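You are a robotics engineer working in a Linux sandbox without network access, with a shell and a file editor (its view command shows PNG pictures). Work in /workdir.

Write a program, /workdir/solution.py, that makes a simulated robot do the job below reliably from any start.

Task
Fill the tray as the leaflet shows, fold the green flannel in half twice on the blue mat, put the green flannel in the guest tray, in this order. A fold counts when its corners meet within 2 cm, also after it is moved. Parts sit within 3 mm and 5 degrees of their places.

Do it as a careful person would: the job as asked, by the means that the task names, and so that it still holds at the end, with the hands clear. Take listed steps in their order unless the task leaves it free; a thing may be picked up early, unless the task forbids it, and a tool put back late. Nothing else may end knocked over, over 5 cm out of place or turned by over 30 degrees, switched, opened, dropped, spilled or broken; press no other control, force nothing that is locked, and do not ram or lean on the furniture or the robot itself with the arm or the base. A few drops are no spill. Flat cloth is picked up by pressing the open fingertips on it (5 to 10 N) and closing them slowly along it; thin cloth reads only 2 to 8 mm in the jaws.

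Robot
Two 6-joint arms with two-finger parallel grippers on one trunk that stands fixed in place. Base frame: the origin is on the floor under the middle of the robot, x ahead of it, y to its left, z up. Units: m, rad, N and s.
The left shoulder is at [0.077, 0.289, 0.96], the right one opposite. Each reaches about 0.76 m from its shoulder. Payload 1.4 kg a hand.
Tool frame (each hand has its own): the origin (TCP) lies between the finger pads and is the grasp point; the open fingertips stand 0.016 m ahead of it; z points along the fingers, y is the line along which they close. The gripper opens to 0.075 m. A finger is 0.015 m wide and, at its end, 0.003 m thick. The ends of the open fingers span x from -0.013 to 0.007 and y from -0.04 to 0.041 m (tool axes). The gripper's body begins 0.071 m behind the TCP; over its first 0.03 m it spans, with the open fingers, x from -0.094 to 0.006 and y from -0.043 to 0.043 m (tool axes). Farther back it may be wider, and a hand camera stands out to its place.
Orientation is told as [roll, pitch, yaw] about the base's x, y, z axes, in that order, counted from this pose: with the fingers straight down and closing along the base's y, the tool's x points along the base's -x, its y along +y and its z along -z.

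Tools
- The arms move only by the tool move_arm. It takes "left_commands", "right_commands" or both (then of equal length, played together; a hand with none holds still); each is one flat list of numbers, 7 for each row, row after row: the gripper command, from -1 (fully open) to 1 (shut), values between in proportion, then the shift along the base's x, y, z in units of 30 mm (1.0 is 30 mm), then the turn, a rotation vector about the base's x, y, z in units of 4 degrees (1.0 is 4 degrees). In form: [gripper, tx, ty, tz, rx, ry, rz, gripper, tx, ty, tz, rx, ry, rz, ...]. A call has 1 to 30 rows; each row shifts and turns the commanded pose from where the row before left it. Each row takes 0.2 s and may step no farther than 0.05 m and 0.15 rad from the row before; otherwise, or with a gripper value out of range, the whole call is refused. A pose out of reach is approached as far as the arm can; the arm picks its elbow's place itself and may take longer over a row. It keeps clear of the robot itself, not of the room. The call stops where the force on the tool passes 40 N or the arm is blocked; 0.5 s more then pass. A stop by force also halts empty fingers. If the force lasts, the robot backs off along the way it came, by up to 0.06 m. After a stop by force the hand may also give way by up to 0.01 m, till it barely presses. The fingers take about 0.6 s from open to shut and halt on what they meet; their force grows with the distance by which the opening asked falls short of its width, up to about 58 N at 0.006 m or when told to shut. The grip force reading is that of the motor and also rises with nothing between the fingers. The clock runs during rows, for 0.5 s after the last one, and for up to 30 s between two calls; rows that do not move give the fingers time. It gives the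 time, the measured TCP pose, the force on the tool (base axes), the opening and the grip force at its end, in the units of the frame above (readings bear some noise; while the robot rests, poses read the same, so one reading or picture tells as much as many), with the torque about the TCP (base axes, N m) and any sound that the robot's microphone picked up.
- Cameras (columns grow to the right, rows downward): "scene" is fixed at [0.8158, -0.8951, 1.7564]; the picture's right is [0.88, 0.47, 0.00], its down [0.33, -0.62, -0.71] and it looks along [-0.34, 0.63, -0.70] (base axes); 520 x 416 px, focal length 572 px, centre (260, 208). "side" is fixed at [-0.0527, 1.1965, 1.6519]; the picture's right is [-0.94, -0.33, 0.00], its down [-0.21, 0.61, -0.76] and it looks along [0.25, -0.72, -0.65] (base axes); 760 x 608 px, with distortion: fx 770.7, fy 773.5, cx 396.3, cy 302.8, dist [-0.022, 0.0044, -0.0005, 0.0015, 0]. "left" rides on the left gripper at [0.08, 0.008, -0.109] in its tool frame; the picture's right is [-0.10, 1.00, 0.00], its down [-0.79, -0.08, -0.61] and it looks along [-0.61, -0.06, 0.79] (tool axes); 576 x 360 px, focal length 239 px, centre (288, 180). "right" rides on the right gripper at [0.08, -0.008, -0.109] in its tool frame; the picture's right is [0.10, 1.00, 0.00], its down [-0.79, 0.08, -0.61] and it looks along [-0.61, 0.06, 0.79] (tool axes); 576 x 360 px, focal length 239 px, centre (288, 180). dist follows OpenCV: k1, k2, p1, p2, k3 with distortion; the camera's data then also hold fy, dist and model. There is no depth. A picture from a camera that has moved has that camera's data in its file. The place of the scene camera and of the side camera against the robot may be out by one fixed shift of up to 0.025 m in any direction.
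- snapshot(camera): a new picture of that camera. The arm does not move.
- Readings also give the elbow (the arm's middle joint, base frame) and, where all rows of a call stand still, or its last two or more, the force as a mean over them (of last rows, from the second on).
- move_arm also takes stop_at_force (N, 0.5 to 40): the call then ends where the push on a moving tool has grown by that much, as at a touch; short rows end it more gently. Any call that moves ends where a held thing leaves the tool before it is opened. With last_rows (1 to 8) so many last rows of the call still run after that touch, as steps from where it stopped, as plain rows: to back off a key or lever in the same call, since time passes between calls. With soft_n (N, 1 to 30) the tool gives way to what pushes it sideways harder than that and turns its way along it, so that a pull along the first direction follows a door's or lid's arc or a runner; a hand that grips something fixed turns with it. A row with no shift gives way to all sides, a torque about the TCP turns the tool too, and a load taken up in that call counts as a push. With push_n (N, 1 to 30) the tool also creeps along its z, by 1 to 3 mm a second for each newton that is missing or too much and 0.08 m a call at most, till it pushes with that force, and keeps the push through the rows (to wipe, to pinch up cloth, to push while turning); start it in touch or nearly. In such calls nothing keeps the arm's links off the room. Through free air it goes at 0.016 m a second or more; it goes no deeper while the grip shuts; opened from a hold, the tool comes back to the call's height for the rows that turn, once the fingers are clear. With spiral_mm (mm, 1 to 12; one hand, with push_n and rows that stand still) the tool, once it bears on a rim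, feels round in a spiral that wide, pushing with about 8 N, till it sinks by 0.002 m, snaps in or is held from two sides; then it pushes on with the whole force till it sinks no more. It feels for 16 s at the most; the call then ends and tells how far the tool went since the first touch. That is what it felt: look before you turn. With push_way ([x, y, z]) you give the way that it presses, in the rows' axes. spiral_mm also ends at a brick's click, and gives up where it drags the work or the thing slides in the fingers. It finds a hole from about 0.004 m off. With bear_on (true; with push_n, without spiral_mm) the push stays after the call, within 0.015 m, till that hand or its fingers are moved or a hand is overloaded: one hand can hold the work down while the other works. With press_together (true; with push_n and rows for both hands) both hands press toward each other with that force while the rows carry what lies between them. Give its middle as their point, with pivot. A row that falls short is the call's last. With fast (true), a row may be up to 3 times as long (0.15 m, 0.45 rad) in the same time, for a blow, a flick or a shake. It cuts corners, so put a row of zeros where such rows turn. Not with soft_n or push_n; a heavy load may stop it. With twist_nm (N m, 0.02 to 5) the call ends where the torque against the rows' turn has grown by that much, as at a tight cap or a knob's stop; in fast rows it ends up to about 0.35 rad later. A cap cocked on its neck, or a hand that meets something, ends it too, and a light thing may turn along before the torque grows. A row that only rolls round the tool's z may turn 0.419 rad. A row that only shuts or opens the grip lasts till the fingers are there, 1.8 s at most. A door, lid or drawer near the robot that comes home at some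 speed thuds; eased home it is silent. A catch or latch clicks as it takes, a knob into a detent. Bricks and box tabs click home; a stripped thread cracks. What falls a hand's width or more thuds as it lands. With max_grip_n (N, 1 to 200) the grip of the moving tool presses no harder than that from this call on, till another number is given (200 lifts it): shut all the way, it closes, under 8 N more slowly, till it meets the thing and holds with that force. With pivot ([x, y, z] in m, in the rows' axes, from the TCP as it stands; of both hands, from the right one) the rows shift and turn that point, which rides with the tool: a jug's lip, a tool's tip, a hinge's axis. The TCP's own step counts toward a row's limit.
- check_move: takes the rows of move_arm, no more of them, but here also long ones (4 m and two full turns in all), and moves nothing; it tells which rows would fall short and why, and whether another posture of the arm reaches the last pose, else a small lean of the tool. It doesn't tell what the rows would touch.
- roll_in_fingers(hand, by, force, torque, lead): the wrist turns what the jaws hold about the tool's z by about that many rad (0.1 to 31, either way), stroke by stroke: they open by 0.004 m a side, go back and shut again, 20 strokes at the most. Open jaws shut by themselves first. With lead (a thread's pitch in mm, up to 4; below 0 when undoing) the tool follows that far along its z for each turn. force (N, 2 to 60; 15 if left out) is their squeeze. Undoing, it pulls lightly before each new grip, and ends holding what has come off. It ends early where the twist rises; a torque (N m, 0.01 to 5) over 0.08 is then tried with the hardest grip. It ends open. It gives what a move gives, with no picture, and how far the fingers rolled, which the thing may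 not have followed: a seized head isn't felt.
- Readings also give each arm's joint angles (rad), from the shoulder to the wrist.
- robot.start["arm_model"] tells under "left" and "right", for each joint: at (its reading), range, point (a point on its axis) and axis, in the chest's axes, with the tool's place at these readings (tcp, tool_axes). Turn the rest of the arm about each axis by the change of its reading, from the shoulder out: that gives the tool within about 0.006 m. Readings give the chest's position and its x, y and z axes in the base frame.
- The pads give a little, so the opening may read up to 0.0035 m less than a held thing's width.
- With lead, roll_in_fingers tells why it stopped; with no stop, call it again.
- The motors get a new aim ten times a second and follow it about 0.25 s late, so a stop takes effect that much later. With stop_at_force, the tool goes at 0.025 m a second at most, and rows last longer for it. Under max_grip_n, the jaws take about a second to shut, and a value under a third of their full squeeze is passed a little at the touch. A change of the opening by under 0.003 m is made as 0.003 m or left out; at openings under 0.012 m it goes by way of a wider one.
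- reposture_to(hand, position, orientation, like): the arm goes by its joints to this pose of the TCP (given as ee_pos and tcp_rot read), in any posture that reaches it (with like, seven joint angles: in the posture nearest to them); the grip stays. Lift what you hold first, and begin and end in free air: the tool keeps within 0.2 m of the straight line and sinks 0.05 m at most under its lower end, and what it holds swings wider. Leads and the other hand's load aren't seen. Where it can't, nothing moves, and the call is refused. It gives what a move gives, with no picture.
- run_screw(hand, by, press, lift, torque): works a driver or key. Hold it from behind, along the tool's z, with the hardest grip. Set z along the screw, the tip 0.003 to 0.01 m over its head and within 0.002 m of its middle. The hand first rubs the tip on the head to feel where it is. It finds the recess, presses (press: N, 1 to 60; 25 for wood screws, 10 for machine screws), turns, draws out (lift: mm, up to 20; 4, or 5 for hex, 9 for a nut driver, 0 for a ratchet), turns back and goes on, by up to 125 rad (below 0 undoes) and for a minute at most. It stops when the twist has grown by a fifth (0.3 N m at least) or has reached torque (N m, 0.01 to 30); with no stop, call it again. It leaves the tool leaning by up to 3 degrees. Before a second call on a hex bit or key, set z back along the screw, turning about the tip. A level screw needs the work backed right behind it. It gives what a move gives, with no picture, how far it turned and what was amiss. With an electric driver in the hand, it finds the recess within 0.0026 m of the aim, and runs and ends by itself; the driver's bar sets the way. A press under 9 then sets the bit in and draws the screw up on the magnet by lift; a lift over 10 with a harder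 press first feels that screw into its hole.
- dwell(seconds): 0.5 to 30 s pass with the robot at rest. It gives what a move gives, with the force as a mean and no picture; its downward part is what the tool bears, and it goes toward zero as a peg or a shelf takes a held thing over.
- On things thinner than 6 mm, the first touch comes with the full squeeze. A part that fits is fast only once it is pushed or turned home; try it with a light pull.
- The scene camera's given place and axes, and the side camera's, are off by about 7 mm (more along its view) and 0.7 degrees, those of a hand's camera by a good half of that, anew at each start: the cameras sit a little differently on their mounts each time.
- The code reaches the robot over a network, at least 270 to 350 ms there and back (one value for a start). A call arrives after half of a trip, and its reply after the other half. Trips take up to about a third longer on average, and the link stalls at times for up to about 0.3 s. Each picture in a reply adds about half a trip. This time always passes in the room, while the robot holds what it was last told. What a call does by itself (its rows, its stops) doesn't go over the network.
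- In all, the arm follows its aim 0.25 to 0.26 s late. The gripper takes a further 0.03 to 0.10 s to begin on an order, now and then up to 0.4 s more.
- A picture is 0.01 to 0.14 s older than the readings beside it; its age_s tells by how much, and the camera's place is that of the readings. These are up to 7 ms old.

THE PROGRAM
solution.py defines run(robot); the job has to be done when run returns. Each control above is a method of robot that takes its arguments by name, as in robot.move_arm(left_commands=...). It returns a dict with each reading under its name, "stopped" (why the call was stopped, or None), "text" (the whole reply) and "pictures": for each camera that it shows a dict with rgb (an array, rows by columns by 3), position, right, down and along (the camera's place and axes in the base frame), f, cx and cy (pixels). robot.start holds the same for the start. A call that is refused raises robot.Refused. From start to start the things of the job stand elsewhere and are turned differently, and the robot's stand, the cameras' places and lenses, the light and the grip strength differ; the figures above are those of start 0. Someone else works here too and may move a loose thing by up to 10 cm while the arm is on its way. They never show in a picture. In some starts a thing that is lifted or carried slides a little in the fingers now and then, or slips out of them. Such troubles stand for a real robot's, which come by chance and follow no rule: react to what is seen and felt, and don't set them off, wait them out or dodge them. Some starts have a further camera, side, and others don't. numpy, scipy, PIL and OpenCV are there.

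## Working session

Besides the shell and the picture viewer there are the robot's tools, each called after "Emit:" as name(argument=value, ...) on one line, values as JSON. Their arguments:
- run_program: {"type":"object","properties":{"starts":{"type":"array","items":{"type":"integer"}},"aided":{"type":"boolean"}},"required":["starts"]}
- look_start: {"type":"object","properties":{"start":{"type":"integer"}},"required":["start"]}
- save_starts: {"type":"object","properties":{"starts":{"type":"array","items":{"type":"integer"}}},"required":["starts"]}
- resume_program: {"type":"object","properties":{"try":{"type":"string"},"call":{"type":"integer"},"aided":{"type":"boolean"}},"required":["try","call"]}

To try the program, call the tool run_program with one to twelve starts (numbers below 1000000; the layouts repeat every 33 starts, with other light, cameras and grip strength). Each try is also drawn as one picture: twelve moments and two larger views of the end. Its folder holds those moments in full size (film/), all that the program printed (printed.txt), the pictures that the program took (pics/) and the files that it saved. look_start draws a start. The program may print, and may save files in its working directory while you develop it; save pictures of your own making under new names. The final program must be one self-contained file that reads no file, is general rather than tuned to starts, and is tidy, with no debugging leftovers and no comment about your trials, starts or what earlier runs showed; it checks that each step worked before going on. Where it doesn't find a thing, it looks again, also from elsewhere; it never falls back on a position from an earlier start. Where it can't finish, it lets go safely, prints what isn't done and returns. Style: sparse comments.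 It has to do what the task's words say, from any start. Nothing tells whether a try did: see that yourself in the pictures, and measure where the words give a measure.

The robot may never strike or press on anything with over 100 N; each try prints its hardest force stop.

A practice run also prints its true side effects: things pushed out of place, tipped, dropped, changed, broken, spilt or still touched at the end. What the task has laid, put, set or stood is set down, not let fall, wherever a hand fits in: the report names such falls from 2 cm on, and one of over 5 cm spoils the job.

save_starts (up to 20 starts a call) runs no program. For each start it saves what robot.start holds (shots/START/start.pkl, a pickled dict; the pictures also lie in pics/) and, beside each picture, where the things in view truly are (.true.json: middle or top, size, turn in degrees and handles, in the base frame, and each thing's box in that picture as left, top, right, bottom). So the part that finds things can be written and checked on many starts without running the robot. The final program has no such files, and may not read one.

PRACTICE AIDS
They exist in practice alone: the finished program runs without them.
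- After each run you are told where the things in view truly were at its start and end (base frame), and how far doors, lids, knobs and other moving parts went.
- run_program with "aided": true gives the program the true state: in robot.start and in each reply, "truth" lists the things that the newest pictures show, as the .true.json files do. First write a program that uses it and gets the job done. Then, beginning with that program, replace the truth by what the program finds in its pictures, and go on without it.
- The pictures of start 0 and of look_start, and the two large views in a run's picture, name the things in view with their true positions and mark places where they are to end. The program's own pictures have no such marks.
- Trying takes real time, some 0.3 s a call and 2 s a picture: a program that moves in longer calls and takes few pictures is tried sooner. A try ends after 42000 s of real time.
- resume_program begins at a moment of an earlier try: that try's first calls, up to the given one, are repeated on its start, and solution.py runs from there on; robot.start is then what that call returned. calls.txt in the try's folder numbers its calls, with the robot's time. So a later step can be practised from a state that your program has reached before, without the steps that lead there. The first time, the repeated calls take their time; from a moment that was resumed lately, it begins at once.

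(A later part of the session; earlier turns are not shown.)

```bash
cd /workdir; cat src/cloth.py
```

```text
# ---------------------------------------------------------------- handling the flannel

ACROSS = np.pi / 2
AHEAD, LEFT = np.array([1.0, 0.0]), np.array([0.0, 1.0])
TRAIL_WAY = towards(0.9)
LEAST_LEAN = {'left': 0.0, 'right': 0.35}
SLIDE = 0.007
# What the shut jaws read at the least on a ridge of two layers, and of three.
TWO_LAYERS, THREE_LAYERS = 0.0071, 0.0098
# The packet, trailed by a point off its middle, lands turned by this much.
SKEW = -0.14
MEET = 0.02


def off_the_plate(pose):
    """The pose, tipped about its fingertips till its camera keeps clear of the robot's base plate."""
    for tilt in np.arange(0, 0.31, 0.02):
        tipped = tip_pose(tip_of(pose), ry(tilt) @ pose[1])
        if robot_distance(carry(tipped, [0.085, 0, -0.117])) > 0.047:
            break
    return tipped


class Flannel:
    def __init__(self, rig):
        self.rig = rig
        self.left, self.right = rig.arms['left'], rig.arms['right']
        self.mat_corner = rig.world.mat[:2] - MAT_HALF
        self.station = self.choose_station()
        self.folds = 0
        self.loose = None
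        self.tried = []
        self.tuck = np.zeros(2)
        self.chances = {'mat': 0.0, 'bay': 0.0}

    def choose_station(self):
        """Where the near right corner is to lie: well on the mat, yet within the right arm's reach."""
        for share in np.linspace(1, 0, 11):
            roomy = np.maximum(self.mat_corner + [0.06, 0.052], [0.295, 0.15])
            tight = np.maximum(self.mat_corner + [0.02, 0.012], [0.295, 0.1])
            spot = tight + share * (roomy - tight)
            if self.pinch_pose(self.right, spot + 0.03, ACROSS, most=0.62):
                break
        return spot

    def floor(self, xy):
        return float(floor_at(xy, self.rig.world.tray))

    def level(self, xy, heading):
        """Whether a pinch there stays on the table or on the floor of the bay."""
        spots = xy + np.array(list(itertools.product((-0.01, 0.01), np.linspace(-0.032, 0.032, 9)))) @ rz(heading)[:2, :2].T
        floors = floor_at(spots, self.rig.world.tray)
        return floors.min() == floors.max() < TABLE + TRAY_HIGH and spots[:, 0].min() > self.mat_corner[0] - 0.02

    def pinch_pose(self, arm, xy, heading, top=0.005, most=0.77, roll=0.0, width=0.06):
        if not self.level(xy, heading):
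            return None
        tip = at(xy - SLIDE * towards(heading) * (arm is self.right), self.floor(xy) + top)
        pose = arm.leaning(off_the_plate(tip_pose(tip, rz(heading) @ rx(-roll) @ DOWN)), heading, most, 0.06, LEAST_LEAN[arm.hand])
        if not pose or not arm.reaches(shifted(pose, 0.03 * UP), 0.02) or robot_distance(carry(pose, [0.085, 0, -0.117])) < 0.045:
            return None
        alone = arm is self.right and not self.holds(self.left)
        return pose if self.rig.clearance(arm, [arm.joints_for(shifted(pose, 0.006 * UP))], width, floor=0, alone=alone) > 0.003 else None

    def pinch_along(self, arm, xy, way, top=0.005, stray=1.5):
        """A pose that closes as nearly along that way as the arm can, or None."""
        for off in sorted(np.linspace(-stray, stray, 17), key=abs):
            for heading in sorted(wrap(bearing(way) + off + np.array([ACROSS, -ACROSS])), key=lambda h: abs(wrap(h - 1.0))):
                pose = self.pinch_pose(arm, xy, heading, top)
                if pose:
                    return pose
        return None

    def hold(self, arm, tip, heading, toward=None):
        for back in np.arange(0, 1, 0.05) * np.sign(heading - facing(arm.hand, tip)):
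            pose = arm.leaning(off_the_plate(tip_pose(tip, tool_rot(heading - back, 0))), toward, least=LEAST_LEAN[arm.hand])
            if pose:
                return pose
        raise Trouble(f'the {arm.hand} arm cannot hold the flannel there')

    def rolled(self, arm, tip, heading, roll):
        """A pose that tilts the pinched ridge about its own length."""
        for lean in np.arange(LEAST_LEAN[arm.hand], 1.2, 0.025):
            pose = tip_pose(tip, rz(heading) @ rx(-roll) @ ry(-lean) @ DOWN)
            if arm.reaches(pose, 0.04):
                return pose
        raise Trouble(f'the {arm.hand} arm cannot hold the flannel there')

    def has_room(self, arm, poses, opening=None, margin=0.002):
        return self.rig.clearance(arm, list(map(arm.joints_for, poses)), opening, TABLE - 0.008 - margin, alone=True) > margin

    def glide(self, paths, pace, **options):
        for arm, poses in paths.items():
            if not self.has_room(arm, poses):
                raise Trouble(f'the {arm.hand} hand has no room')
        return self.rig.follow({arm.hand: poses for arm, poses in paths.items()}, pace, **options)

    def back_off(self, paths, pace):
        """Draw the open fingers out along these paths, a little higher or less far where room is short, then rise."""
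        def roomy(arm, pose):
            return next((p for p in (shifted(pose, z * UP) for z in np.arange(0, 0.017, 0.004)) if self.has_room(arm, [p])), None)

        paths = {arm: [roomy(arm, pose) for pose in poses] + [None] for arm, poses in paths.items()}
        count = min([pose is None for pose in poses].index(True) for poses in paths.values())
        if count:
            self.glide({arm: poses[:count] for arm, poses in paths.items()}, pace)
        self.rise(*paths)

    @staticmethod
    def holds(arm):
        return arm.grip > 0.99 and 0.0007 < arm.opening < 0.035

    def check_hold(self, *arms):
        if not all(map(self.holds, arms)):
            raise Trouble('the flannel is not in the fingers')

    def hover(self, arm, pose, width):
        if pose is None:
            raise Trouble(f'the {arm.hand} hand cannot pinch the flannel where it lies')
        if arm is self.right:
            self.make_way()
        if not self.rig.travel(arm, arm.leaning(shifted(pose, 0.07 * UP)) or pose, opening=width):
            raise Trouble(f'the {arm.hand} hand was stopped on its way')

    def pinch(self, poses, force=7.0, shift=np.zeros(3)):
        """From hovering, press the open fingertips on the cloth and close them slowly."""
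        rig = self.rig
        if not rig.follow({arm.hand: [shifted(pose, 0.03 * UP), shifted(pose, 0.014 * UP)] for arm, pose in poses.items()}, 0.02):
            raise Trouble('the fingers were stopped above the flannel')
        presses = {arm: 0.7 * at(pose[0] - arm.pose[0], 0) - (0.003 + force * arm.give(pose)) * UP for arm, pose in poses.items()}
        rig.follow({arm.hand: [shifted(pose, presses[arm])] for arm, pose in poses.items()}, 0.01, rest=1)
        if not self.jaws(poses, 0, 10, shift):
            self.jaws(poses, 0, 1)
        rig.follow({arm.hand: [shifted(pose, shift + 0.012 * UP)] for arm, pose in poses.items()}, 0.02)
        self.check_hold(*poses)

    def take(self, arm, pose, width=0.058, **options):
        self.hover(arm, pose, width)
        self.pinch({arm: pose}, **options)

    def jaws(self, arms, width, rows, shift=np.zeros(3)):
        return self.rig.send({arm.hand: [shifted(arm.aim, shift * (k + 1) / rows) for k in range(rows)] for arm in arms},
                             {arm.hand: 1 - 2 * np.linspace(arm.opening, width, rows + 1)[1:].clip(0, JAW) / JAW for arm in arms})

    def move(self, tips, headings=None, pace=0.03, toward=None, **options):
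        """Take the fingertips through these points, leaning as little as they may; headings are those at the end."""
        chains = {arm: np.array([tip_of(arm.aimed())] + list(points)) for arm, points in tips.items()}
        counts = np.maximum(1, np.ceil(np.max([norm(np.diff(c, axis=0)) for c in chains.values()], 0) / 0.03)).astype(int)
        paths = {}
        for arm, points in chains.items():
            R = arm.aimed()[1]
            upright = turn(cross(R[:, 2], -UP) * np.arccos(min(-R[2, 2], 1)) / max(norm(R[:2, 2]), 1e-9)) @ R
            first = bearing(-upright[:, 0])
            steps = [a + (b - a) * (k + 1) / n for a, b, n in zip(points, points[1:], counts) for k in range(n)]
            turns = np.linspace(first, (headings or {}).get(arm, first), len(steps) + 1)[1:]
            off = turn_vec(R @ self.hold(arm, points[0], first, toward)[1].T)
            paths[arm] = []
            for k, (tip, heading) in enumerate(zip(steps, turns)):
                pose = self.hold(arm, tip, heading, toward)
                eased = tip_pose(tip, turn(off * max(0, 1 - (k + 1) / 4)) @ pose[1])
                paths[arm].append(eased if arm.reaches(eased, 0.01) else pose)
        return self.glide(paths, pace, **options)

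    def carry(self, tips, *arguments, **options):
        arrived = self.move(tips, *arguments, **options)
        self.check_hold(*tips)
        if not arrived:
            raise Trouble('the hands were stopped with the flannel')

    def let_go(self, *arms, width=0.05):
        self.jaws(arms, width, 4)
        self.rise(*arms)

    def rise(self, *arms):
        self.rig.follow({arm.hand: [arm.leaning(shifted(arm.aimed(), 0.07 * UP), margin=0.0) or arm.aimed()] for arm in arms}, 0.025)

    def overlook(self, y, ahead=0.0, heading=ACROSS):
        for more in np.arange(0, 0.2, 0.04):
            with contextlib.suppress(Trouble):
                pose = self.hold(self.left, [max(self.mat_corner[0] + 0.08 + ahead, 0.3), y + more, TABLE + 0.26], heading)
                if self.rig.clearance(self.left, [self.left.joints_for(pose)], JAW) > 0.015:
                    return self.rig.travel(self.left, pose, opening=JAW)
        return False

    def make_way(self):
        """Take the empty left hand out of the right one's part of the mat."""
        if not self.holds(self.left) and tip_of(self.left.aimed())[1] < self.station[1] + 0.24:
            self.overlook(self.station[1] + 0.3)

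    def survey(self, height=0.005, rows=(0.25, 0.11), more=False):
        """The flannel's outline; with more, it is looked at from further places if part of it is out of sight."""
        def from_above(*place):
            self.overlook(*place)
            return self.rig.look(self.left)

        views = [from_above(self.station[1] + y) for y in rows] + [from_above(self.station[1] + rows[-1], -0.04, 0.0)]
        outline = Outline(self.rig.world, views, height)
        for y, ahead in ((0.0, 0.06), (0.4, 0.06), (-0.15, 0.0)):
            if more and (not outline.found or outline.hidden.mean() > 0.03):
                views.append(from_above(self.mat_corner[1] + y, ahead))
                outline = Outline(self.rig.world, views, height)
        if not outline.found:
            raise Trouble('the flannel is not to be seen')
        return outline

    def both(self, path, span, headings=None, origin=None, **options):
        """Carry both hands side by side; the path gives how far ahead of the station and how high."""
        x, y = self.station + [0, 0.03] if origin is None else origin
        self.carry({arm: [[x + ahead, y + aside, TABLE + z] for ahead, z in path]
                    for arm, aside in ((self.right, 0), (self.left, span))}, headings, **options)

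    # ---- spreading

    def pick(self, corners, top_layer=False, most=JAW):
        """Pinch the first of these places that the left hand gets hold of; of too many layers, the top one."""
        left, misses = self.left, 0
        for corner in corners:
            rim = self.pinch_along(left, corner.tip + (0.022 if corner.square else 0.016) * corner.inward, corner.inward)
            inner = self.pinch_along(left, corner.tip + 0.052 * corner.inward, corner.inward, 0.002 + 0.006 * 2 ** self.folds, 0.8)
            tries = [(rim, most if inner else JAW, {}), (inner, JAW, dict(force=5.0, shift=0.012 * UP)), (rim, JAW, dict(force=9.0))]
            for pose, widest, options in tries[top_layer:] if inner or not top_layer else []:
                if pose is None:
                    continue
                self.hover(left, pose, 0.058)
                with contextlib.suppress(Trouble):
                    self.pinch({left: pose}, **options)
                note('picked top' if pose is inner else 'picked', self, corner.tip - self.station, corner.square)
                if self.holds(left) and left.opening < widest:
                    return
                misses += not self.holds(left)
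                self.let_go(left, width=0.058)
            if misses > 3:
                break
        raise Trouble('the left hand gets no hold of the flannel')

    def lay_tail(self, start):
        """Let the flannel hang from the left hand, set its lowest part down there and draw it out."""
        left = self.left
        tip = tip_of(left.aimed())
        way = towards(np.arccos(min((self.rig.world.mat[0] + 0.155 - start[0]) / 0.39, TRAIL_WAY[0])))
        path = [at(start + along * way, TABLE + z) for along, z in ((0.0, 0.43), (0.01, 0.385), (0.36, 0.06), (0.39, 0.025))]
        self.carry({left: [tip + 0.08 * UP, at((tip + path[0]) / 2, TABLE + 0.38), path[0]]}, {left: bearing(way) - ACROSS}, pace=0.04, rest=2)
        self.folds, self.loose = 0, None
        self.carry({left: path[1:]})

    def see_tail(self):
        """The places to pinch at the end of what the left hand has drawn out, the outermost first."""
        views, grips = [], []
        for along in (0.05, 0.15):
            with contextlib.suppress(Trouble):
                views.append(self.rig.inspect(self.right, at(self.station + along * TRAIL_WAY, TABLE), 0.28))
            outline = Outline(self.rig.world, views, near=self.station)
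            if outline.found:
                end = Corner(outline, (outline.points @ TRAIL_WAY).argmin())
                grips = [c for c in outline.grips(lambda spot: -spot @ TRAIL_WAY) if (c.tip - end.tip) @ TRAIL_WAY < 0.025] or [end]
                if end.seen:
                    break
        if not grips:
            raise Trouble('the flannel is not to be seen')
        return grips

    def take_tail(self, outline):
        """Trail the flannel by one end after another, till the right hand can take a single corner at the other end."""
        left, right = self.left, self.right

        def merit(spot):
            if self.loose is not None:
                return -2 * norm(spot - self.loose)
            return norm(spot - outline.centre) - 0.1 * sum(norm(spot - other) < 0.05 for other in self.tried[-3:])

        grips = outline.grips(merit)
        self.tried += [c.tip for c in grips[:1]]
        for attempt in range(5):
            self.pick(grips, self.folds > 0, TWO_LAYERS if attempt else THREE_LAYERS)
            start = self.station
            for _ in range(3):
                self.lay_tail(start)
                grips = self.see_tail()
                tail = grips[0]
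                long = norm(tip_of(left.pose)[:2] - tail.tip) > 0.33 - 0.01 * attempt
                pose = tail.seen and self.pinch_along(right, tail.tip + 0.022 * tail.inward, tail.inward)
                note('kite', self, norm(tip_of(left.pose)[:2] - tail.tip), tail.tip - self.station, tail.square, bool(pose))
< truncated lines 285-380 >
...[1], self.right: corners[0]}
        poses = {arm: self.corner_pinch(arm, corner) for arm, corner in corners.items()}
        for arm, pose in poses.items():
            self.hover(arm, all(poses.values()) and pose or None, 0.055)
        for arm, rough in corners.items():
            corner = Outline(self.rig.world, [self.rig.look(arm)], near=rough.tip).corner_near(rough.tip, rough.inward, 0.02)
            poses[arm] = corner and self.corner_pinch(arm, corner) or poses[arm]
        self.pinch(poses)
        note('near taken', self)
        if max(arm.opening for arm in poses) > 0.007:
            raise Trouble('a corner is doubled')

    def laid_corners(self, spots, within):
        """Each hand's camera finds the corner that lies below its own."""
        corners = [Outline(self.rig.world, [self.rig.look(arm)], near=spot).corner_near(spot, AHEAD + side * LEFT, within)
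                   for arm, spot, side in zip((self.right, self.left), spots, (1, -1))]
        note('laid', self, [c and c.tip for c in corners])
        if None in corners or abs(norm(corners[0].tip - corners[1].tip) - SHEET) > 0.015:
            return None
        return np.array([c.tip for c in corners])

    def fold_once(self, corners):
        """Lift the near edge, lay the far half down first, and bring the held corners back onto the others."""
        self.take_near_corners(corners)
        arms, span = (self.right, self.left), SHEET - 0.028
        origin = np.array([max(self.mat_corner[0] + 0.035, 0.316), self.station[1] + 0.025])
        self.both([(0.08, 0.12)], span, dict.fromkeys(arms, ACROSS), origin)
        nearest, skewed = max(self.mat_corner[0] + 0.005, 0.31), 0
        while True:
            self.lay(span, 0.285, origin)
            for path in ([(0.17, 0.11), (0.1, 0.095)], [(0.135, 0.1)]):
                self.both(path, span, None, origin, pace=0.025)
                below = self.laid_corners(origin + [[0.015, -0.015], [0.015, span + 0.014]], 0.07)
                if below is not None:
                    break
            if below is None or abs(below[0, 0] - below[1, 0]) > 0.05:
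                skewed += 1
            elif below[0, 0] < nearest:
                origin = origin + (nearest - below[0, 0] + 0.012) * AHEAD
                skewed += 0.4
            else:
                break
            if skewed >= 2:
                raise Trouble('the lower half does not lie flat')
        along = unit(below[1] - below[0])
        ahead = -left_of(along)
        deeper = 0.4 * np.clip(below[:, 0] - origin[0] - 0.012, -0.02, 0.025)
        spots = below + np.outer([0.023, 0.038] + deeper, ahead) + np.outer([0.001, -0.012], along)
        sags = np.zeros((2, 3))

        def paths(*path):
            return {arm: [self.rolled(arm, at(spot + more * ahead, TABLE + z) - sag, bearing(along), 0.55) for more, z in path]
                    for arm, spot, sag in zip(arms, spots, sags)}

        self.glide(paths((0.02, 0.055), (0.012, 0.04)), 0.015)
        sags = np.array([tip_of(arm.pose) - tip_of(arm.aimed()) for arm in arms]).clip(-0.008, 0.008)
        self.glide(paths((0, 0.02)), 0.015)
        self.check_hold(*arms)
        note('down', self, [tip_of(arm.pose) - at(spot, TABLE) for arm, spot in zip(arms, spots)], sags)
        self.folds, self.loose = 1, below[1]
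        self.jaws(arms, 0.022, 4)
        self.back_off(paths((-0.022, 0.025), (-0.035, 0.028), (-0.04, 0.046)), 0.015)

    def fold_again(self, quad):
        """Turn the strip's left end over onto its right end."""
        left, rig = self.left, self.rig
        ahead = unit(quad[1] - quad[0] + quad[2] - quad[3])
        along = unit(quad[0] - quad[3])
        heading = bearing(left_of(along))
        spot, scoop = quad[3] + 0.07 * unit(quad[2] - quad[3]) + 0.026 * along, at(0.032 * along, 0)
        for again in (True, False):
            self.take(left, self.pinch_pose(left, spot, heading, roll=0.2, width=0.072), 0.072, shift=scoop)
            note('end taken', self)
            if left.opening > TWO_LAYERS - 0.0004 or not again:
                break
            self.jaws([left], 0.072, 6, -scoop)
            self.rise(left)

        def poses(origin, path, eased=0.0):
            return [self.rolled(left, at(origin + y * along, TABLE + z), heading, eased - roll) for y, z, roll in path]

        self.glide({left: poses(spot, ((0.032, 0.025, 0), (0.042, 0.065, 0.2), (0.08, 0.1, 0.5)))}, 0.02)
        self.check_hold(left)
        view = rig.inspect(self.right, at(quad[0] + 0.03 * ahead, TABLE), 0.25)
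        rig.park(self.right)
        corner = self.follow_corner(view, quad[0], -along, ahead)
        draws = layer_corners([view], corner, unit(ahead - along), TABLE, 1)
        self.tuck = 0.85 * np.median((draws[:, -1] - draws[:, 0]) @ ahead) * ahead
        note('still corner', self, corner, corner - quad[0], self.tuck)
        end = corner + (0.063 + min(norm(self.tuck) / 2, 0.01)) * left_of(along) - 0.036 * along
        for eased in np.arange(0, 0.41, 0.08):
            down = poses(end, ((-0.107, 0.115, 0.8), (-0.052, 0.095, 1.0), (-0.012, 0.06, 1.05), (0, 0.036, 1.05)), eased)
            away = poses(end, ((0.028, 0.036, 0.95), (0.045, 0.04 + 0.015 * eased, 0.9), (0.062, 0.045 + 0.03 * eased, 0.85), (0.07, 0.11, 0.5)), eased)
            if self.has_room(left, down + away, 0.035, 0.007):
                break
        self.glide({left: down}, 0.018)
        self.check_hold(left)
        note('down2', self, tip_of(left.pose) - at(end, TABLE), eased)
        self.folds, self.loose = 2, corner
        self.jaws([left], 0.035, 4)
        self.back_off({left: away}, 0.012)

    def follow_corner(self, view, corner, along, ahead):
        """Where the two edges that met near this corner meet now."""
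        outline = Outline(self.rig.world, [view], 0.008, near=corner)
        points = outline.points - corner if outline.found else np.zeros((0, 2))
        u, v = points @ along, points @ ahead
        ends, sides = u[(u < 0.04) & (v > 0.015) & (v < 0.06)], v[(v < 0.03) & (u > 0.03) & (u < 0.08)]
        if min(len(ends), len(sides)) < 10:
            raise Trouble('the strip has shifted')
        return corner + np.median(ends) * along + np.median(sides) * ahead

    def lay_out(self, afresh):
        """The two near corners of the flannel once it lies open; with afresh, it is spread even if it seems to."""
        outline, handed = self.survey(0.005 + 0.005 * self.folds, more=True), False
        while self.rig.time_left > 0:
            ends = None if afresh or self.folds else outline.near_edge()
            note('SURVEY', self, ends and [c.tip - self.station for c in ends], outline.area / SHEET ** 2)
            if ends and self.corner_pinch(self.right, ends[0]):
                return ends
            if ends and not handed:
                self.hand_over(ends[0])
                outline, handed = self.survey(more=True), True
            else:
                outline, afresh, handed = self.spread(outline), False, False
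                if self.loose is None and not outline.near_edge():
                    outline = self.survey(more=True)
        raise Trouble('the flannel does not come to lie open')

    def fold_twice(self, afresh):
        self.chances = {'mat': 0.0, 'bay': 0.0}
        self.fold_once(self.lay_out(afresh))
        self.rig.park(self.right)
        quad = self.survey(0.008).quad()
        note('strip', self, quad - self.station)
        if np.abs(norm(np.roll(quad, -1, 0) - quad) - SHEET * np.array([0.5, 1, 0.5, 1])).max() > 0.035:
            raise Trouble('the first fold is askew')
        self.fold_again(quad)
        return self.find_packet(quad[0] + 0.08)

    # ---- moving the folded flannel

    def in_bay(self, xy):
        return self.floor(xy) > TABLE

    def find_packet(self, centre):
        """Its corners, counterclockwise from the one where the flannel's four corners lie."""
        outline = self.survey(self.floor(centre) - TABLE + 0.014, (centre[1] - self.station[1] - 0.05,))
        quad = np.roll(outline.quad(), self.in_bay(centre), 0)
        self.loose = quad[0]
        if np.abs(norm(np.roll(quad, -1, 0) - quad) - SHEET / 2 - 0.005).max() > 0.04:
            raise Trouble('the flannel is not folded square')
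        return quad

    def move_packet(self, quad, to_bay):
        """Lift the packet by the edge beside its loose corners, and trail it onto the mat or into the bay."""
        left, tray = self.left, self.rig.world.tray
        if to_bay:
            centre, yaw = carry(flat_pose(tray), at(BAY + [0.002, -0.005], 0))[:2], tray[2] - ACROSS - SKEW
        else:
            centre, yaw = np.maximum(self.station + [0.1, 0.12], [0.4, 0]), -SKEW
        ahead = unit(quad[1] - quad[0] + quad[2] - quad[3])
        rim, heading = quad[0] + 0.045 * unit(quad[3] - quad[0]), bearing(left_of(ahead))
        for spare, roll in ((0.0115, 0.2), (0.008, 0.15), (0.005, 0.1)):
            width = JAW - 0.0115 + spare
            spot = rim + (width / 2 - spare) * ahead
            pose = self.pinch_pose(left, spot, heading, 0.011, roll=roll, width=width)
            if pose:
                break
        self.take(left, pose, width, force=8.0, shift=at((width / 2 - 0.0075) * ahead, 0))
        note('packet taken', self, spare)
        lift = [at(spot + x * ahead, self.floor(spot) + z) for x, z in ((0.03, 0.045), (0.06, 0.12), (0.08, 0.19))]
        path = ((0.094, 0.19), (0.094, 0.135), (0.051, 0.115), (0.001, 0.065), (-0.014, 0.04), (-0.024, 0.052))
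        points = carry((at(centre, self.floor(centre)), rz(yaw)), [(x, -0.033, z) for x, z in path])
        self.tuck, self.chances['bay'] = np.zeros(2), 0.0
        self.carry({left: lift}, pace=0.02)
        if to_bay != self.in_bay(spot):
            clear_of_parts = [min(lift[-1][0], points[0, 0]), max(lift[-1][1], points[0, 1]), TABLE + 0.2]
            self.carry({left: [clear_of_parts]}, {left: min(heading, yaw + ACROSS)}, pace=0.025)
        self.carry({left: points[:1]}, {left: yaw + ACROSS}, pace=0.025, rest=2)
        note('over bay', self)
        self.loose = centre + 0.11 * towards(yaw - 0.75 * np.pi)
        self.carry({left: points[1:]}, pace=0.015)
        self.let_go(left, width=0.06)
        self.rig.world.tray_may_move(0.001)
        return self.find_packet(centre)

    # ---- checking

    def peek(self, arm, target, heading, tilt):
        """A close look from that side, as slanting as the arm allows up to that tilt; None if there is none."""
        for slant, distance in itertools.product(np.arange(tilt, max(tilt - 0.5, 0) - 0.01, -0.15), (0.17, 0.2, 0.24)):
            ray = at(np.sin(slant) * towards(heading), -np.cos(slant))
            for lean, swerve in itertools.product(np.arange(0, 1.1, 0.1), (0, 0.5, -0.5, 1.0, -1.0)):
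                z = tool_rot(facing(arm.hand, target) + swerve, lean)[:, 2]
                if not 0.15 < np.arccos(z @ ray) < 0.9:
                    continue
                x = -unit(ray - (ray @ z) * z)
                R = np.column_stack([x, cross(z, x), z])
                pose = target - distance * ray - R @ [0.08, 0.008 * SIDE[arm.hand], -0.109], R
                if arm.reaches(pose, 0.05) and tip_of(pose)[2] > TABLE + 0.065 and self.rig.clearance(arm, [arm.joints_for(pose)], JAW) > 0.022:
                    with contextlib.suppress(Trouble):
                        if self.rig.travel(arm, pose, JAW):
                            return self.rig.look(arm)
        return None

    def corner_gaps(self, quad):
        """Draws of the widest gap between the loose corners, from close looks from above and from both sides."""
        inward, floor = unit(quad[2] - quad[0]), self.floor(quad.mean(0))
        angles, views = [(0, 0.15), (0.7, 0.9), (0, 0.9), (-0.7, 0.9)], []
        for arm in (self.left, self.right) if floor > TABLE else (self.right, self.left):
            if arm is self.right:
                self.make_way()
            views += filter(None, [self.peek(arm, at(quad[0], floor + 0.012), bearing(inward) + off, tilt) for off, tilt in angles])
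            if arm is self.right:
                self.rig.park(arm)
            if len(views) > 2:
                break
        if len(views) < 2:
            raise Trouble('the corners cannot be seen')
        draws = layer_corners(views[-4:], quad[0], inward, floor, 2)
        # The second layer's corner may be hidden now; it was in sight before the second fold.
        draws = np.concatenate([draws, draws[:, :1] + self.tuck], 1)
        note('judged', self, quad, views, draws)
        return norm(draws[:, :, None] - draws[:, None]).max((1, 2))

    def fits_bay(self, quad):
        return np.abs(carry(invert(flat_pose(self.rig.world.tray)), np.c_[quad, np.zeros(4)])[:, :2] - BAY).max() < BAY_HALF + 0.008

    def neaten(self, quad):
        """Lift and lay the packet again while its corners nearly meet; gives it, and whether they were seen to meet."""
        in_bay = self.in_bay(quad.mean(0))
        for limit in (0.04, 0.03, 0.027, 0.025, 0.024, 0.0):
            gaps = self.corner_gaps(quad)
            chance, before = (gaps < MEET).mean(), self.chances['mat']
            if in_bay:
                chance = self.chances['bay'] = chance * self.fits_bay(quad)
            else:
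                chance = self.chances['mat'] = max(chance, before + 0.7 * chance * (1 - before))
            # The less time there is to fold it anew, the less sure it has to be.
            met = chance >= 0.85 * (1 - np.exp(-max(self.rig.time_left - 500, 0) / 1200))
            if met or np.median(gaps) > limit:
                break
            quad = self.move_packet(quad, in_bay)
        return quad, met

    def stow(self, quad):
        """Get the corners to meet on the mat, then in the bay; if they will not, the packet is left on the mat."""
        for _ in range(2):
            if not self.in_bay(quad.mean(0)):
                quad, met = self.neaten(quad)
                if not met:
                    return False
                quad = self.move_packet(quad, True)
            quad, met = self.neaten(quad)
            if met:
                return True
            quad, self.chances['mat'] = self.move_packet(quad, False), 0.0
        return False

    def fold_and_stow(self):
        troubles = 0
        while self.rig.time_left > 0 and troubles < 25:
            try:
                if troubles == 1 and self.folds == 2:
                    quad = self.find_packet(self.survey(0.014, more=True).centre)
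                else:
                    quad, troubles = self.fold_twice(troubles % 3 == 2), 0
                if self.stow(quad):
                    return True
                troubles = 0
            except Exception as trouble:
                print(f'Flannel: {trouble}; trying again.')
                note('TROUBLE', self, trouble)
                troubles += 1
                with contextlib.suppress(Trouble):
                    self.recover()
        return False
```

```bash
cd /workdir; sed -n 283,382p src/cloth.py; cat tools/m1.py; cat tools/mock.py
```

```text
                pose = tail.seen and self.pinch_along(right, tail.tip + 0.022 * tail.inward, tail.inward)
                note('kite', self, norm(tip_of(left.pose)[:2] - tail.tip), tail.tip - self.station, tail.square, bool(pose))
                if pose or not long and self.level(tail.tip, 0.0):
                    break
                self.rig.park(right)
                start = np.maximum(start + np.clip(self.station - tail.tip, -0.08, 0.08), self.station - 0.05)
            if pose and long:
                self.carry({left: [tip_of(left.aimed()) - at(0.04 * TRAIL_WAY, 0)]})
                self.take(right, pose)
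                note('corner taken', self)
                if right.opening < 0.0074:
                    return
                self.let_go(right)
            self.rig.park(right)
            self.let_go(left)
        raise Trouble('no corner of the flannel came free')

    def lay(self, span, hang, origin=None):
        """Let the cloth hang from both hands, then draw it onto the mat so that its lowest part stays behind."""
        start, headings = -0.075, {self.left: ACROSS + 0.2, self.right: ACROSS - 0.4}
        self.both([(0.08, 0.22), (0.08, 0.325), (start, 0.32)], span, headings, origin, rest=3)
        note('stretched', self, span, tip_of(self.left.pose)[1] - tip_of(self.right.pose)[1])
        self.folds, self.loose = 0, None
        self.both([(start, hang + 0.012), (start + 0.03, hang - 0.008), (0.07, hang - 0.026)], span, None, origin, pace=0.025)
        self.both([(0.19, hang - 0.15)], span, dict.fromkeys(headings, ACROSS), origin, pace=0.025)

    def trail(self, span):
        self.lay(span, 0.26)
        self.put_down(self.left)

    def put_down(self, arm):
        if arm is self.right:
            self.make_way()
        x, y, _ = tip_of(arm.aimed())
        for ahead in np.arange(0.08 if arm is self.left else 0.04, -0.12, -0.02):
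            with contextlib.suppress(Trouble):
                if self.has_room(arm, [self.hold(arm, [x + ahead, y, TABLE + 0.016], ACROSS)]):
                    break
        self.carry({arm: [[x + ahead, y, TABLE + 0.022]]}, {arm: ACROSS})
        self.let_go(arm)

    def spread(self, outline):
        """Trail the flannel by two opposite corners, then change the left hand over to the corner between them and trail it again."""
        right = self.right
        self.take_tail(outline)
        for span in (0.275, 0.228):
            self.trail(span)
            outline = self.survey()
            note('trailed', self, bool(outline.near_edge()), outline.area / SHEET ** 2)
            grips = [c for c in outline.grips(lambda spot: -spot[0]) if norm(at(c.tip, TABLE) - tip_of(right.pose)) > 0.15]
            if outline.near_edge() or span < 0.25:
                break
            self.pick(grips, most=TWO_LAYERS + 0.0007)
        self.put_down(right)
        self.rig.park(right)
        self.loose = grips[0].tip if grips and grips[0].square else None
        return outline

    def recover(self):
        """Lay down whatever is held, on the mat, and clear the hands."""
        left, right = self.left, self.right
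        with contextlib.suppress(Trouble):
            if self.holds(left) and self.holds(right):
                self.trail(np.clip(norm(tip_of(left.pose) - tip_of(right.pose)), 0.21, 0.27))
        with contextlib.suppress(Trouble):
            if self.holds(left) and not self.holds(right) and tip_of(left.pose)[2] > TABLE + 0.035:
                self.free_hand(right)
                self.rig.park(right)
                self.lay_tail(self.station)
        for arm in (left, right):
            for spot in self.station + np.array([[0.12, 0.06], [0.05, 0.04], [0.0, 0.02]]) + 0.2 * LEFT * (arm is left):
                with contextlib.suppress(Trouble):
                    if self.holds(arm) and tip_of(arm.pose)[2] > TABLE + 0.035:
                        self.make_way()
                        self.carry({arm: [at(spot, TABLE + 0.025)]})
            self.free_hand(arm)
        self.rig.park(right)

    def free_hand(self, arm):
        if arm.grip > -0.3 or tip_of(arm.pose)[2] < TABLE + 0.06:
            self.let_go(arm)

    # ---- folding

    def corner_pinch(self, arm, corner):
        """A pinch at a near corner that closes across the near edge."""
        ahead, inward = (corner.first, corner.second) if arm is self.right else (corner.second, corner.first)
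        return self.pinch_along(arm, corner.tip + 0.018 * ahead + 0.013 * inward, -left_of(inward) * SIDE[arm.hand], stray=0.4)

    def hand_over(self, corner):
        """Pull a corner to where the right hand reaches it."""
        self.pick([corner])
        tip = tip_of(self.left.aimed())
        self.carry({self.left: [at(spot, TABLE + z) for spot, z in ((tip, 0.04), (self.station + 0.025, 0.04), (self.station + 0.03, 0.016))]})
        self.let_go(self.left)

    def take_near_corners(self, corners):
        corners = {self.left: corners[1], self.right: corners[0]}
        poses = {arm: self.corner_pinch(arm, corner) for arm, corner in corners.items()}
        for arm, pose in poses.items():
from mock import *
import traceback, cv2, time
POLY = [None]
def fake_map(views, points):
    o = points[0, 0, :2]; m = np.zeros(points.shape[:2], np.uint8)
    cv2.fillPoly(m, [np.round((np.array(POLY[0]) - o) / .002 * 16).astype(np.int32)[:, ::-1]], 1, shift=4)
    return m, np.zeros(m.shape, bool)
S.cloth_map = fake_map
def rect(c, w, h, yaw=0): return c + np.array([[0, 0], [w, 0], [w, h], [0, h]]) @ S.rz(yaw)[:2, :2].T
for L in [LAYOUTS[int(a)] for a in sys.argv[1:]] or LAYOUTS:
    robot, rig = make(L); S.fake_fill(rig); f = S.Flannel(rig); print(L, f.station.round(3), f.mat_corner.round(3))
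    st = f.station; SEEN = []
    def note(tag, *a):
        if tag == 'stretched': POLY[0] = rect(st + [0.0, 0.01], .31, .31) if SEEN else [st + [0, .02], st + [.21, .2], st + [0, .39]]; SEEN.append(1)
    S.note = note
    def t(name, fn):
        t0, c0 = robot.t, time.process_time()
        try: r = fn(); print('  ', name, 'ok %.0fs cpu %.1f' % (robot.t - t0, time.process_time() - c0)) if os.environ.get('V') else 0; return r
        except S.Trouble as e:
            print('  ', name, 'TROUBLE', e, [(x.name, x.lineno) for x in traceback.extract_tb(e.__traceback__)[2:6]]); f.recover()
    def peeks_(arm, spot, heading):
        out = []
        for off, tilt in ((0, 0.15), (0.8, 0.9), (0, 1.0), (-0.8, 0.9)):
            target = S.at(spot, .752)
            if f.peek([arm], target, heading + off, tilt):
                d = target - S.carry(arm.aimed(), [.08, 0, -.109]); out.append('%.2f/%.2f' % (np.arccos(-S.unit(d)[2]), S.norm(d)))
            else: out.append(None)
        print('   peeks', arm.hand, *out)
    w = S.TRAIL_WAY; n = S.left_of(w)
    POLY[0] = [st - .0 * w, st + .24 * w - .09 * n, st + .40 * w, st + .24 * w + .09 * n]
    o = t('survey', f.survey)
    t('spread', lambda: f.spread(o))
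    POLY[0] = rect(st + [0.0, 0.01], .31, .31)
    o = t('survey', f.survey); ends = o.near_edge(); assert ends
    t('hand_over', lambda: f.hand_over(ends[0]))
    x = max(f.mat_corner[0] + 0.035, 0.31) + float(os.environ.get('X', .025))
    POLY[0] = rect(np.array([x, st[1] + .01]), .31, .31)
    t('fold_once', lambda: f.fold_once(ends)); t('peeks', lambda: peeks(f.left, POLY[0][3], -np.pi / 4)); t('peeks', lambda: peeks(f.right, POLY[0][0], np.pi / 4)); rig.park(f.right)
    for dx, dy, yaw in ((0, 0, 0), (.02, .02, .06), (-.025, -.02, -.08)):
        q = rect(np.array([x + dx, st[1] + .01 + dy]), .158, .31, yaw); POLY[0] = q
        f.survey(); t(f'reopen {dx}', lambda: f.reopen(q))
        t(f'fold_again {dx}', lambda: f.fold_again(q))
        q = rect(q[0], .158, .158, yaw); POLY[0] = q
        if not dx: f.make_way(); t('peeks', lambda: peeks(f.right, q[0], np.pi / 4)); rig.park(f.right)
        t(f'stow {dx}', lambda: f.stow(q))
    POLY[0] = rect(np.array(L) + S.BAY - .079, .158, .158)
    o = t('survey', lambda: f.survey(.022, (L[1] - st[1] - .02,)))
    t('peeks', lambda: peeks(f.left, POLY[0][3], -np.pi / 4))
    t('take out', lambda: (f.pick(o.grips(lambda s: -2 * S.norm(s - f.loose)), True), print('   out', (S.tip_of(f.left.pose)[:2] - POLY[0][3]).round(3)), f.lay_tail(st)))
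"""kinematic stand-in for the robot, to catch errors and reach problems offline"""
import sys, os, pickle, types, numpy as np
os.makedirs('/tmp/mock', exist_ok=True); os.chdir('/tmp/mock')
if os.path.exists('say.txt'): os.remove('say.txt')
S = types.ModuleType('sol'); sys.modules['sol'] = S
exec(compile(open('/workdir/solution.py').read(), '/workdir/solution.py', 'exec'), S.__dict__)
from scipy.spatial.transform import Rotation as Rot
class Fake:
    class Refused(Exception): pass
    def __init__(s):
        s.pose = {h: S.PARKED[h] for h in S.SIDE}; s.open = {h: .075 for h in S.SIDE}; s.t = 0; s.trace = []
        s.start = pickle.load(open('/workdir/shots/0/start.pkl', 'rb')); s.start.update(s.reply())
    def reply(s):
        r = dict(t=s.t, stopped=None, text='')
        for h, (p, R) in s.pose.items():
            q = S.ik(h, (p, R)); assert q is not None, 'out of reach'
            r.update({h + '_joint angles': np.insert(q, 2, 0), h + '_ee_pos': p, h + '_tcp_rot': Rot.from_matrix(R @ S.DOWN).as_euler('xyz'),
                      h + '_opening': s.open[h], h + '_contact_force': [0, 0, 0]})
        return r
    def move_arm(s, left_commands=None, right_commands=None, **kw):
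        n = len(left_commands or right_commands) // 7
        for k in range(n):
            for h, c in (('left', left_commands), ('right', right_commands)):
                if c:
                    row = np.array(c[7 * k:7 * k + 7]); assert abs(row[0]) <= 1, row
                    s.pose[h] = S.nudged(s.pose[h], row[1:] * np.repeat([.03, np.radians(4)], 3)); s.open[h] = max(.075 * (1 - row[0]) / 2, .004)
            s.trace.append((dict(s.pose), dict(s.open)))
        s.t += .2 * n + .9
        return s.reply()
    def reposture_to(s, hand, position, orientation): return s.reply()
    def dwell(s, seconds): s.t += seconds; return s.reply()
def make(tray_xy):
    robot = Fake(); rig = S.Rig(robot)
    rig.world = S.World(np.r_[tray_xy, 0], np.r_[np.add(tray_xy, [.025, .425]), 0])
    rig.picture = lambda c: None
    rig.look = lambda arm: types.SimpleNamespace(n=0)
    for a in rig.arms.values(): a.unsure = False
    return robot, rig
LAYOUTS = [(.455, 0), (.455, .1), (.505, .05), (.355, .05), (.355, -.1), (.505, -.1), (.405, .1), (.355, .1)]
```

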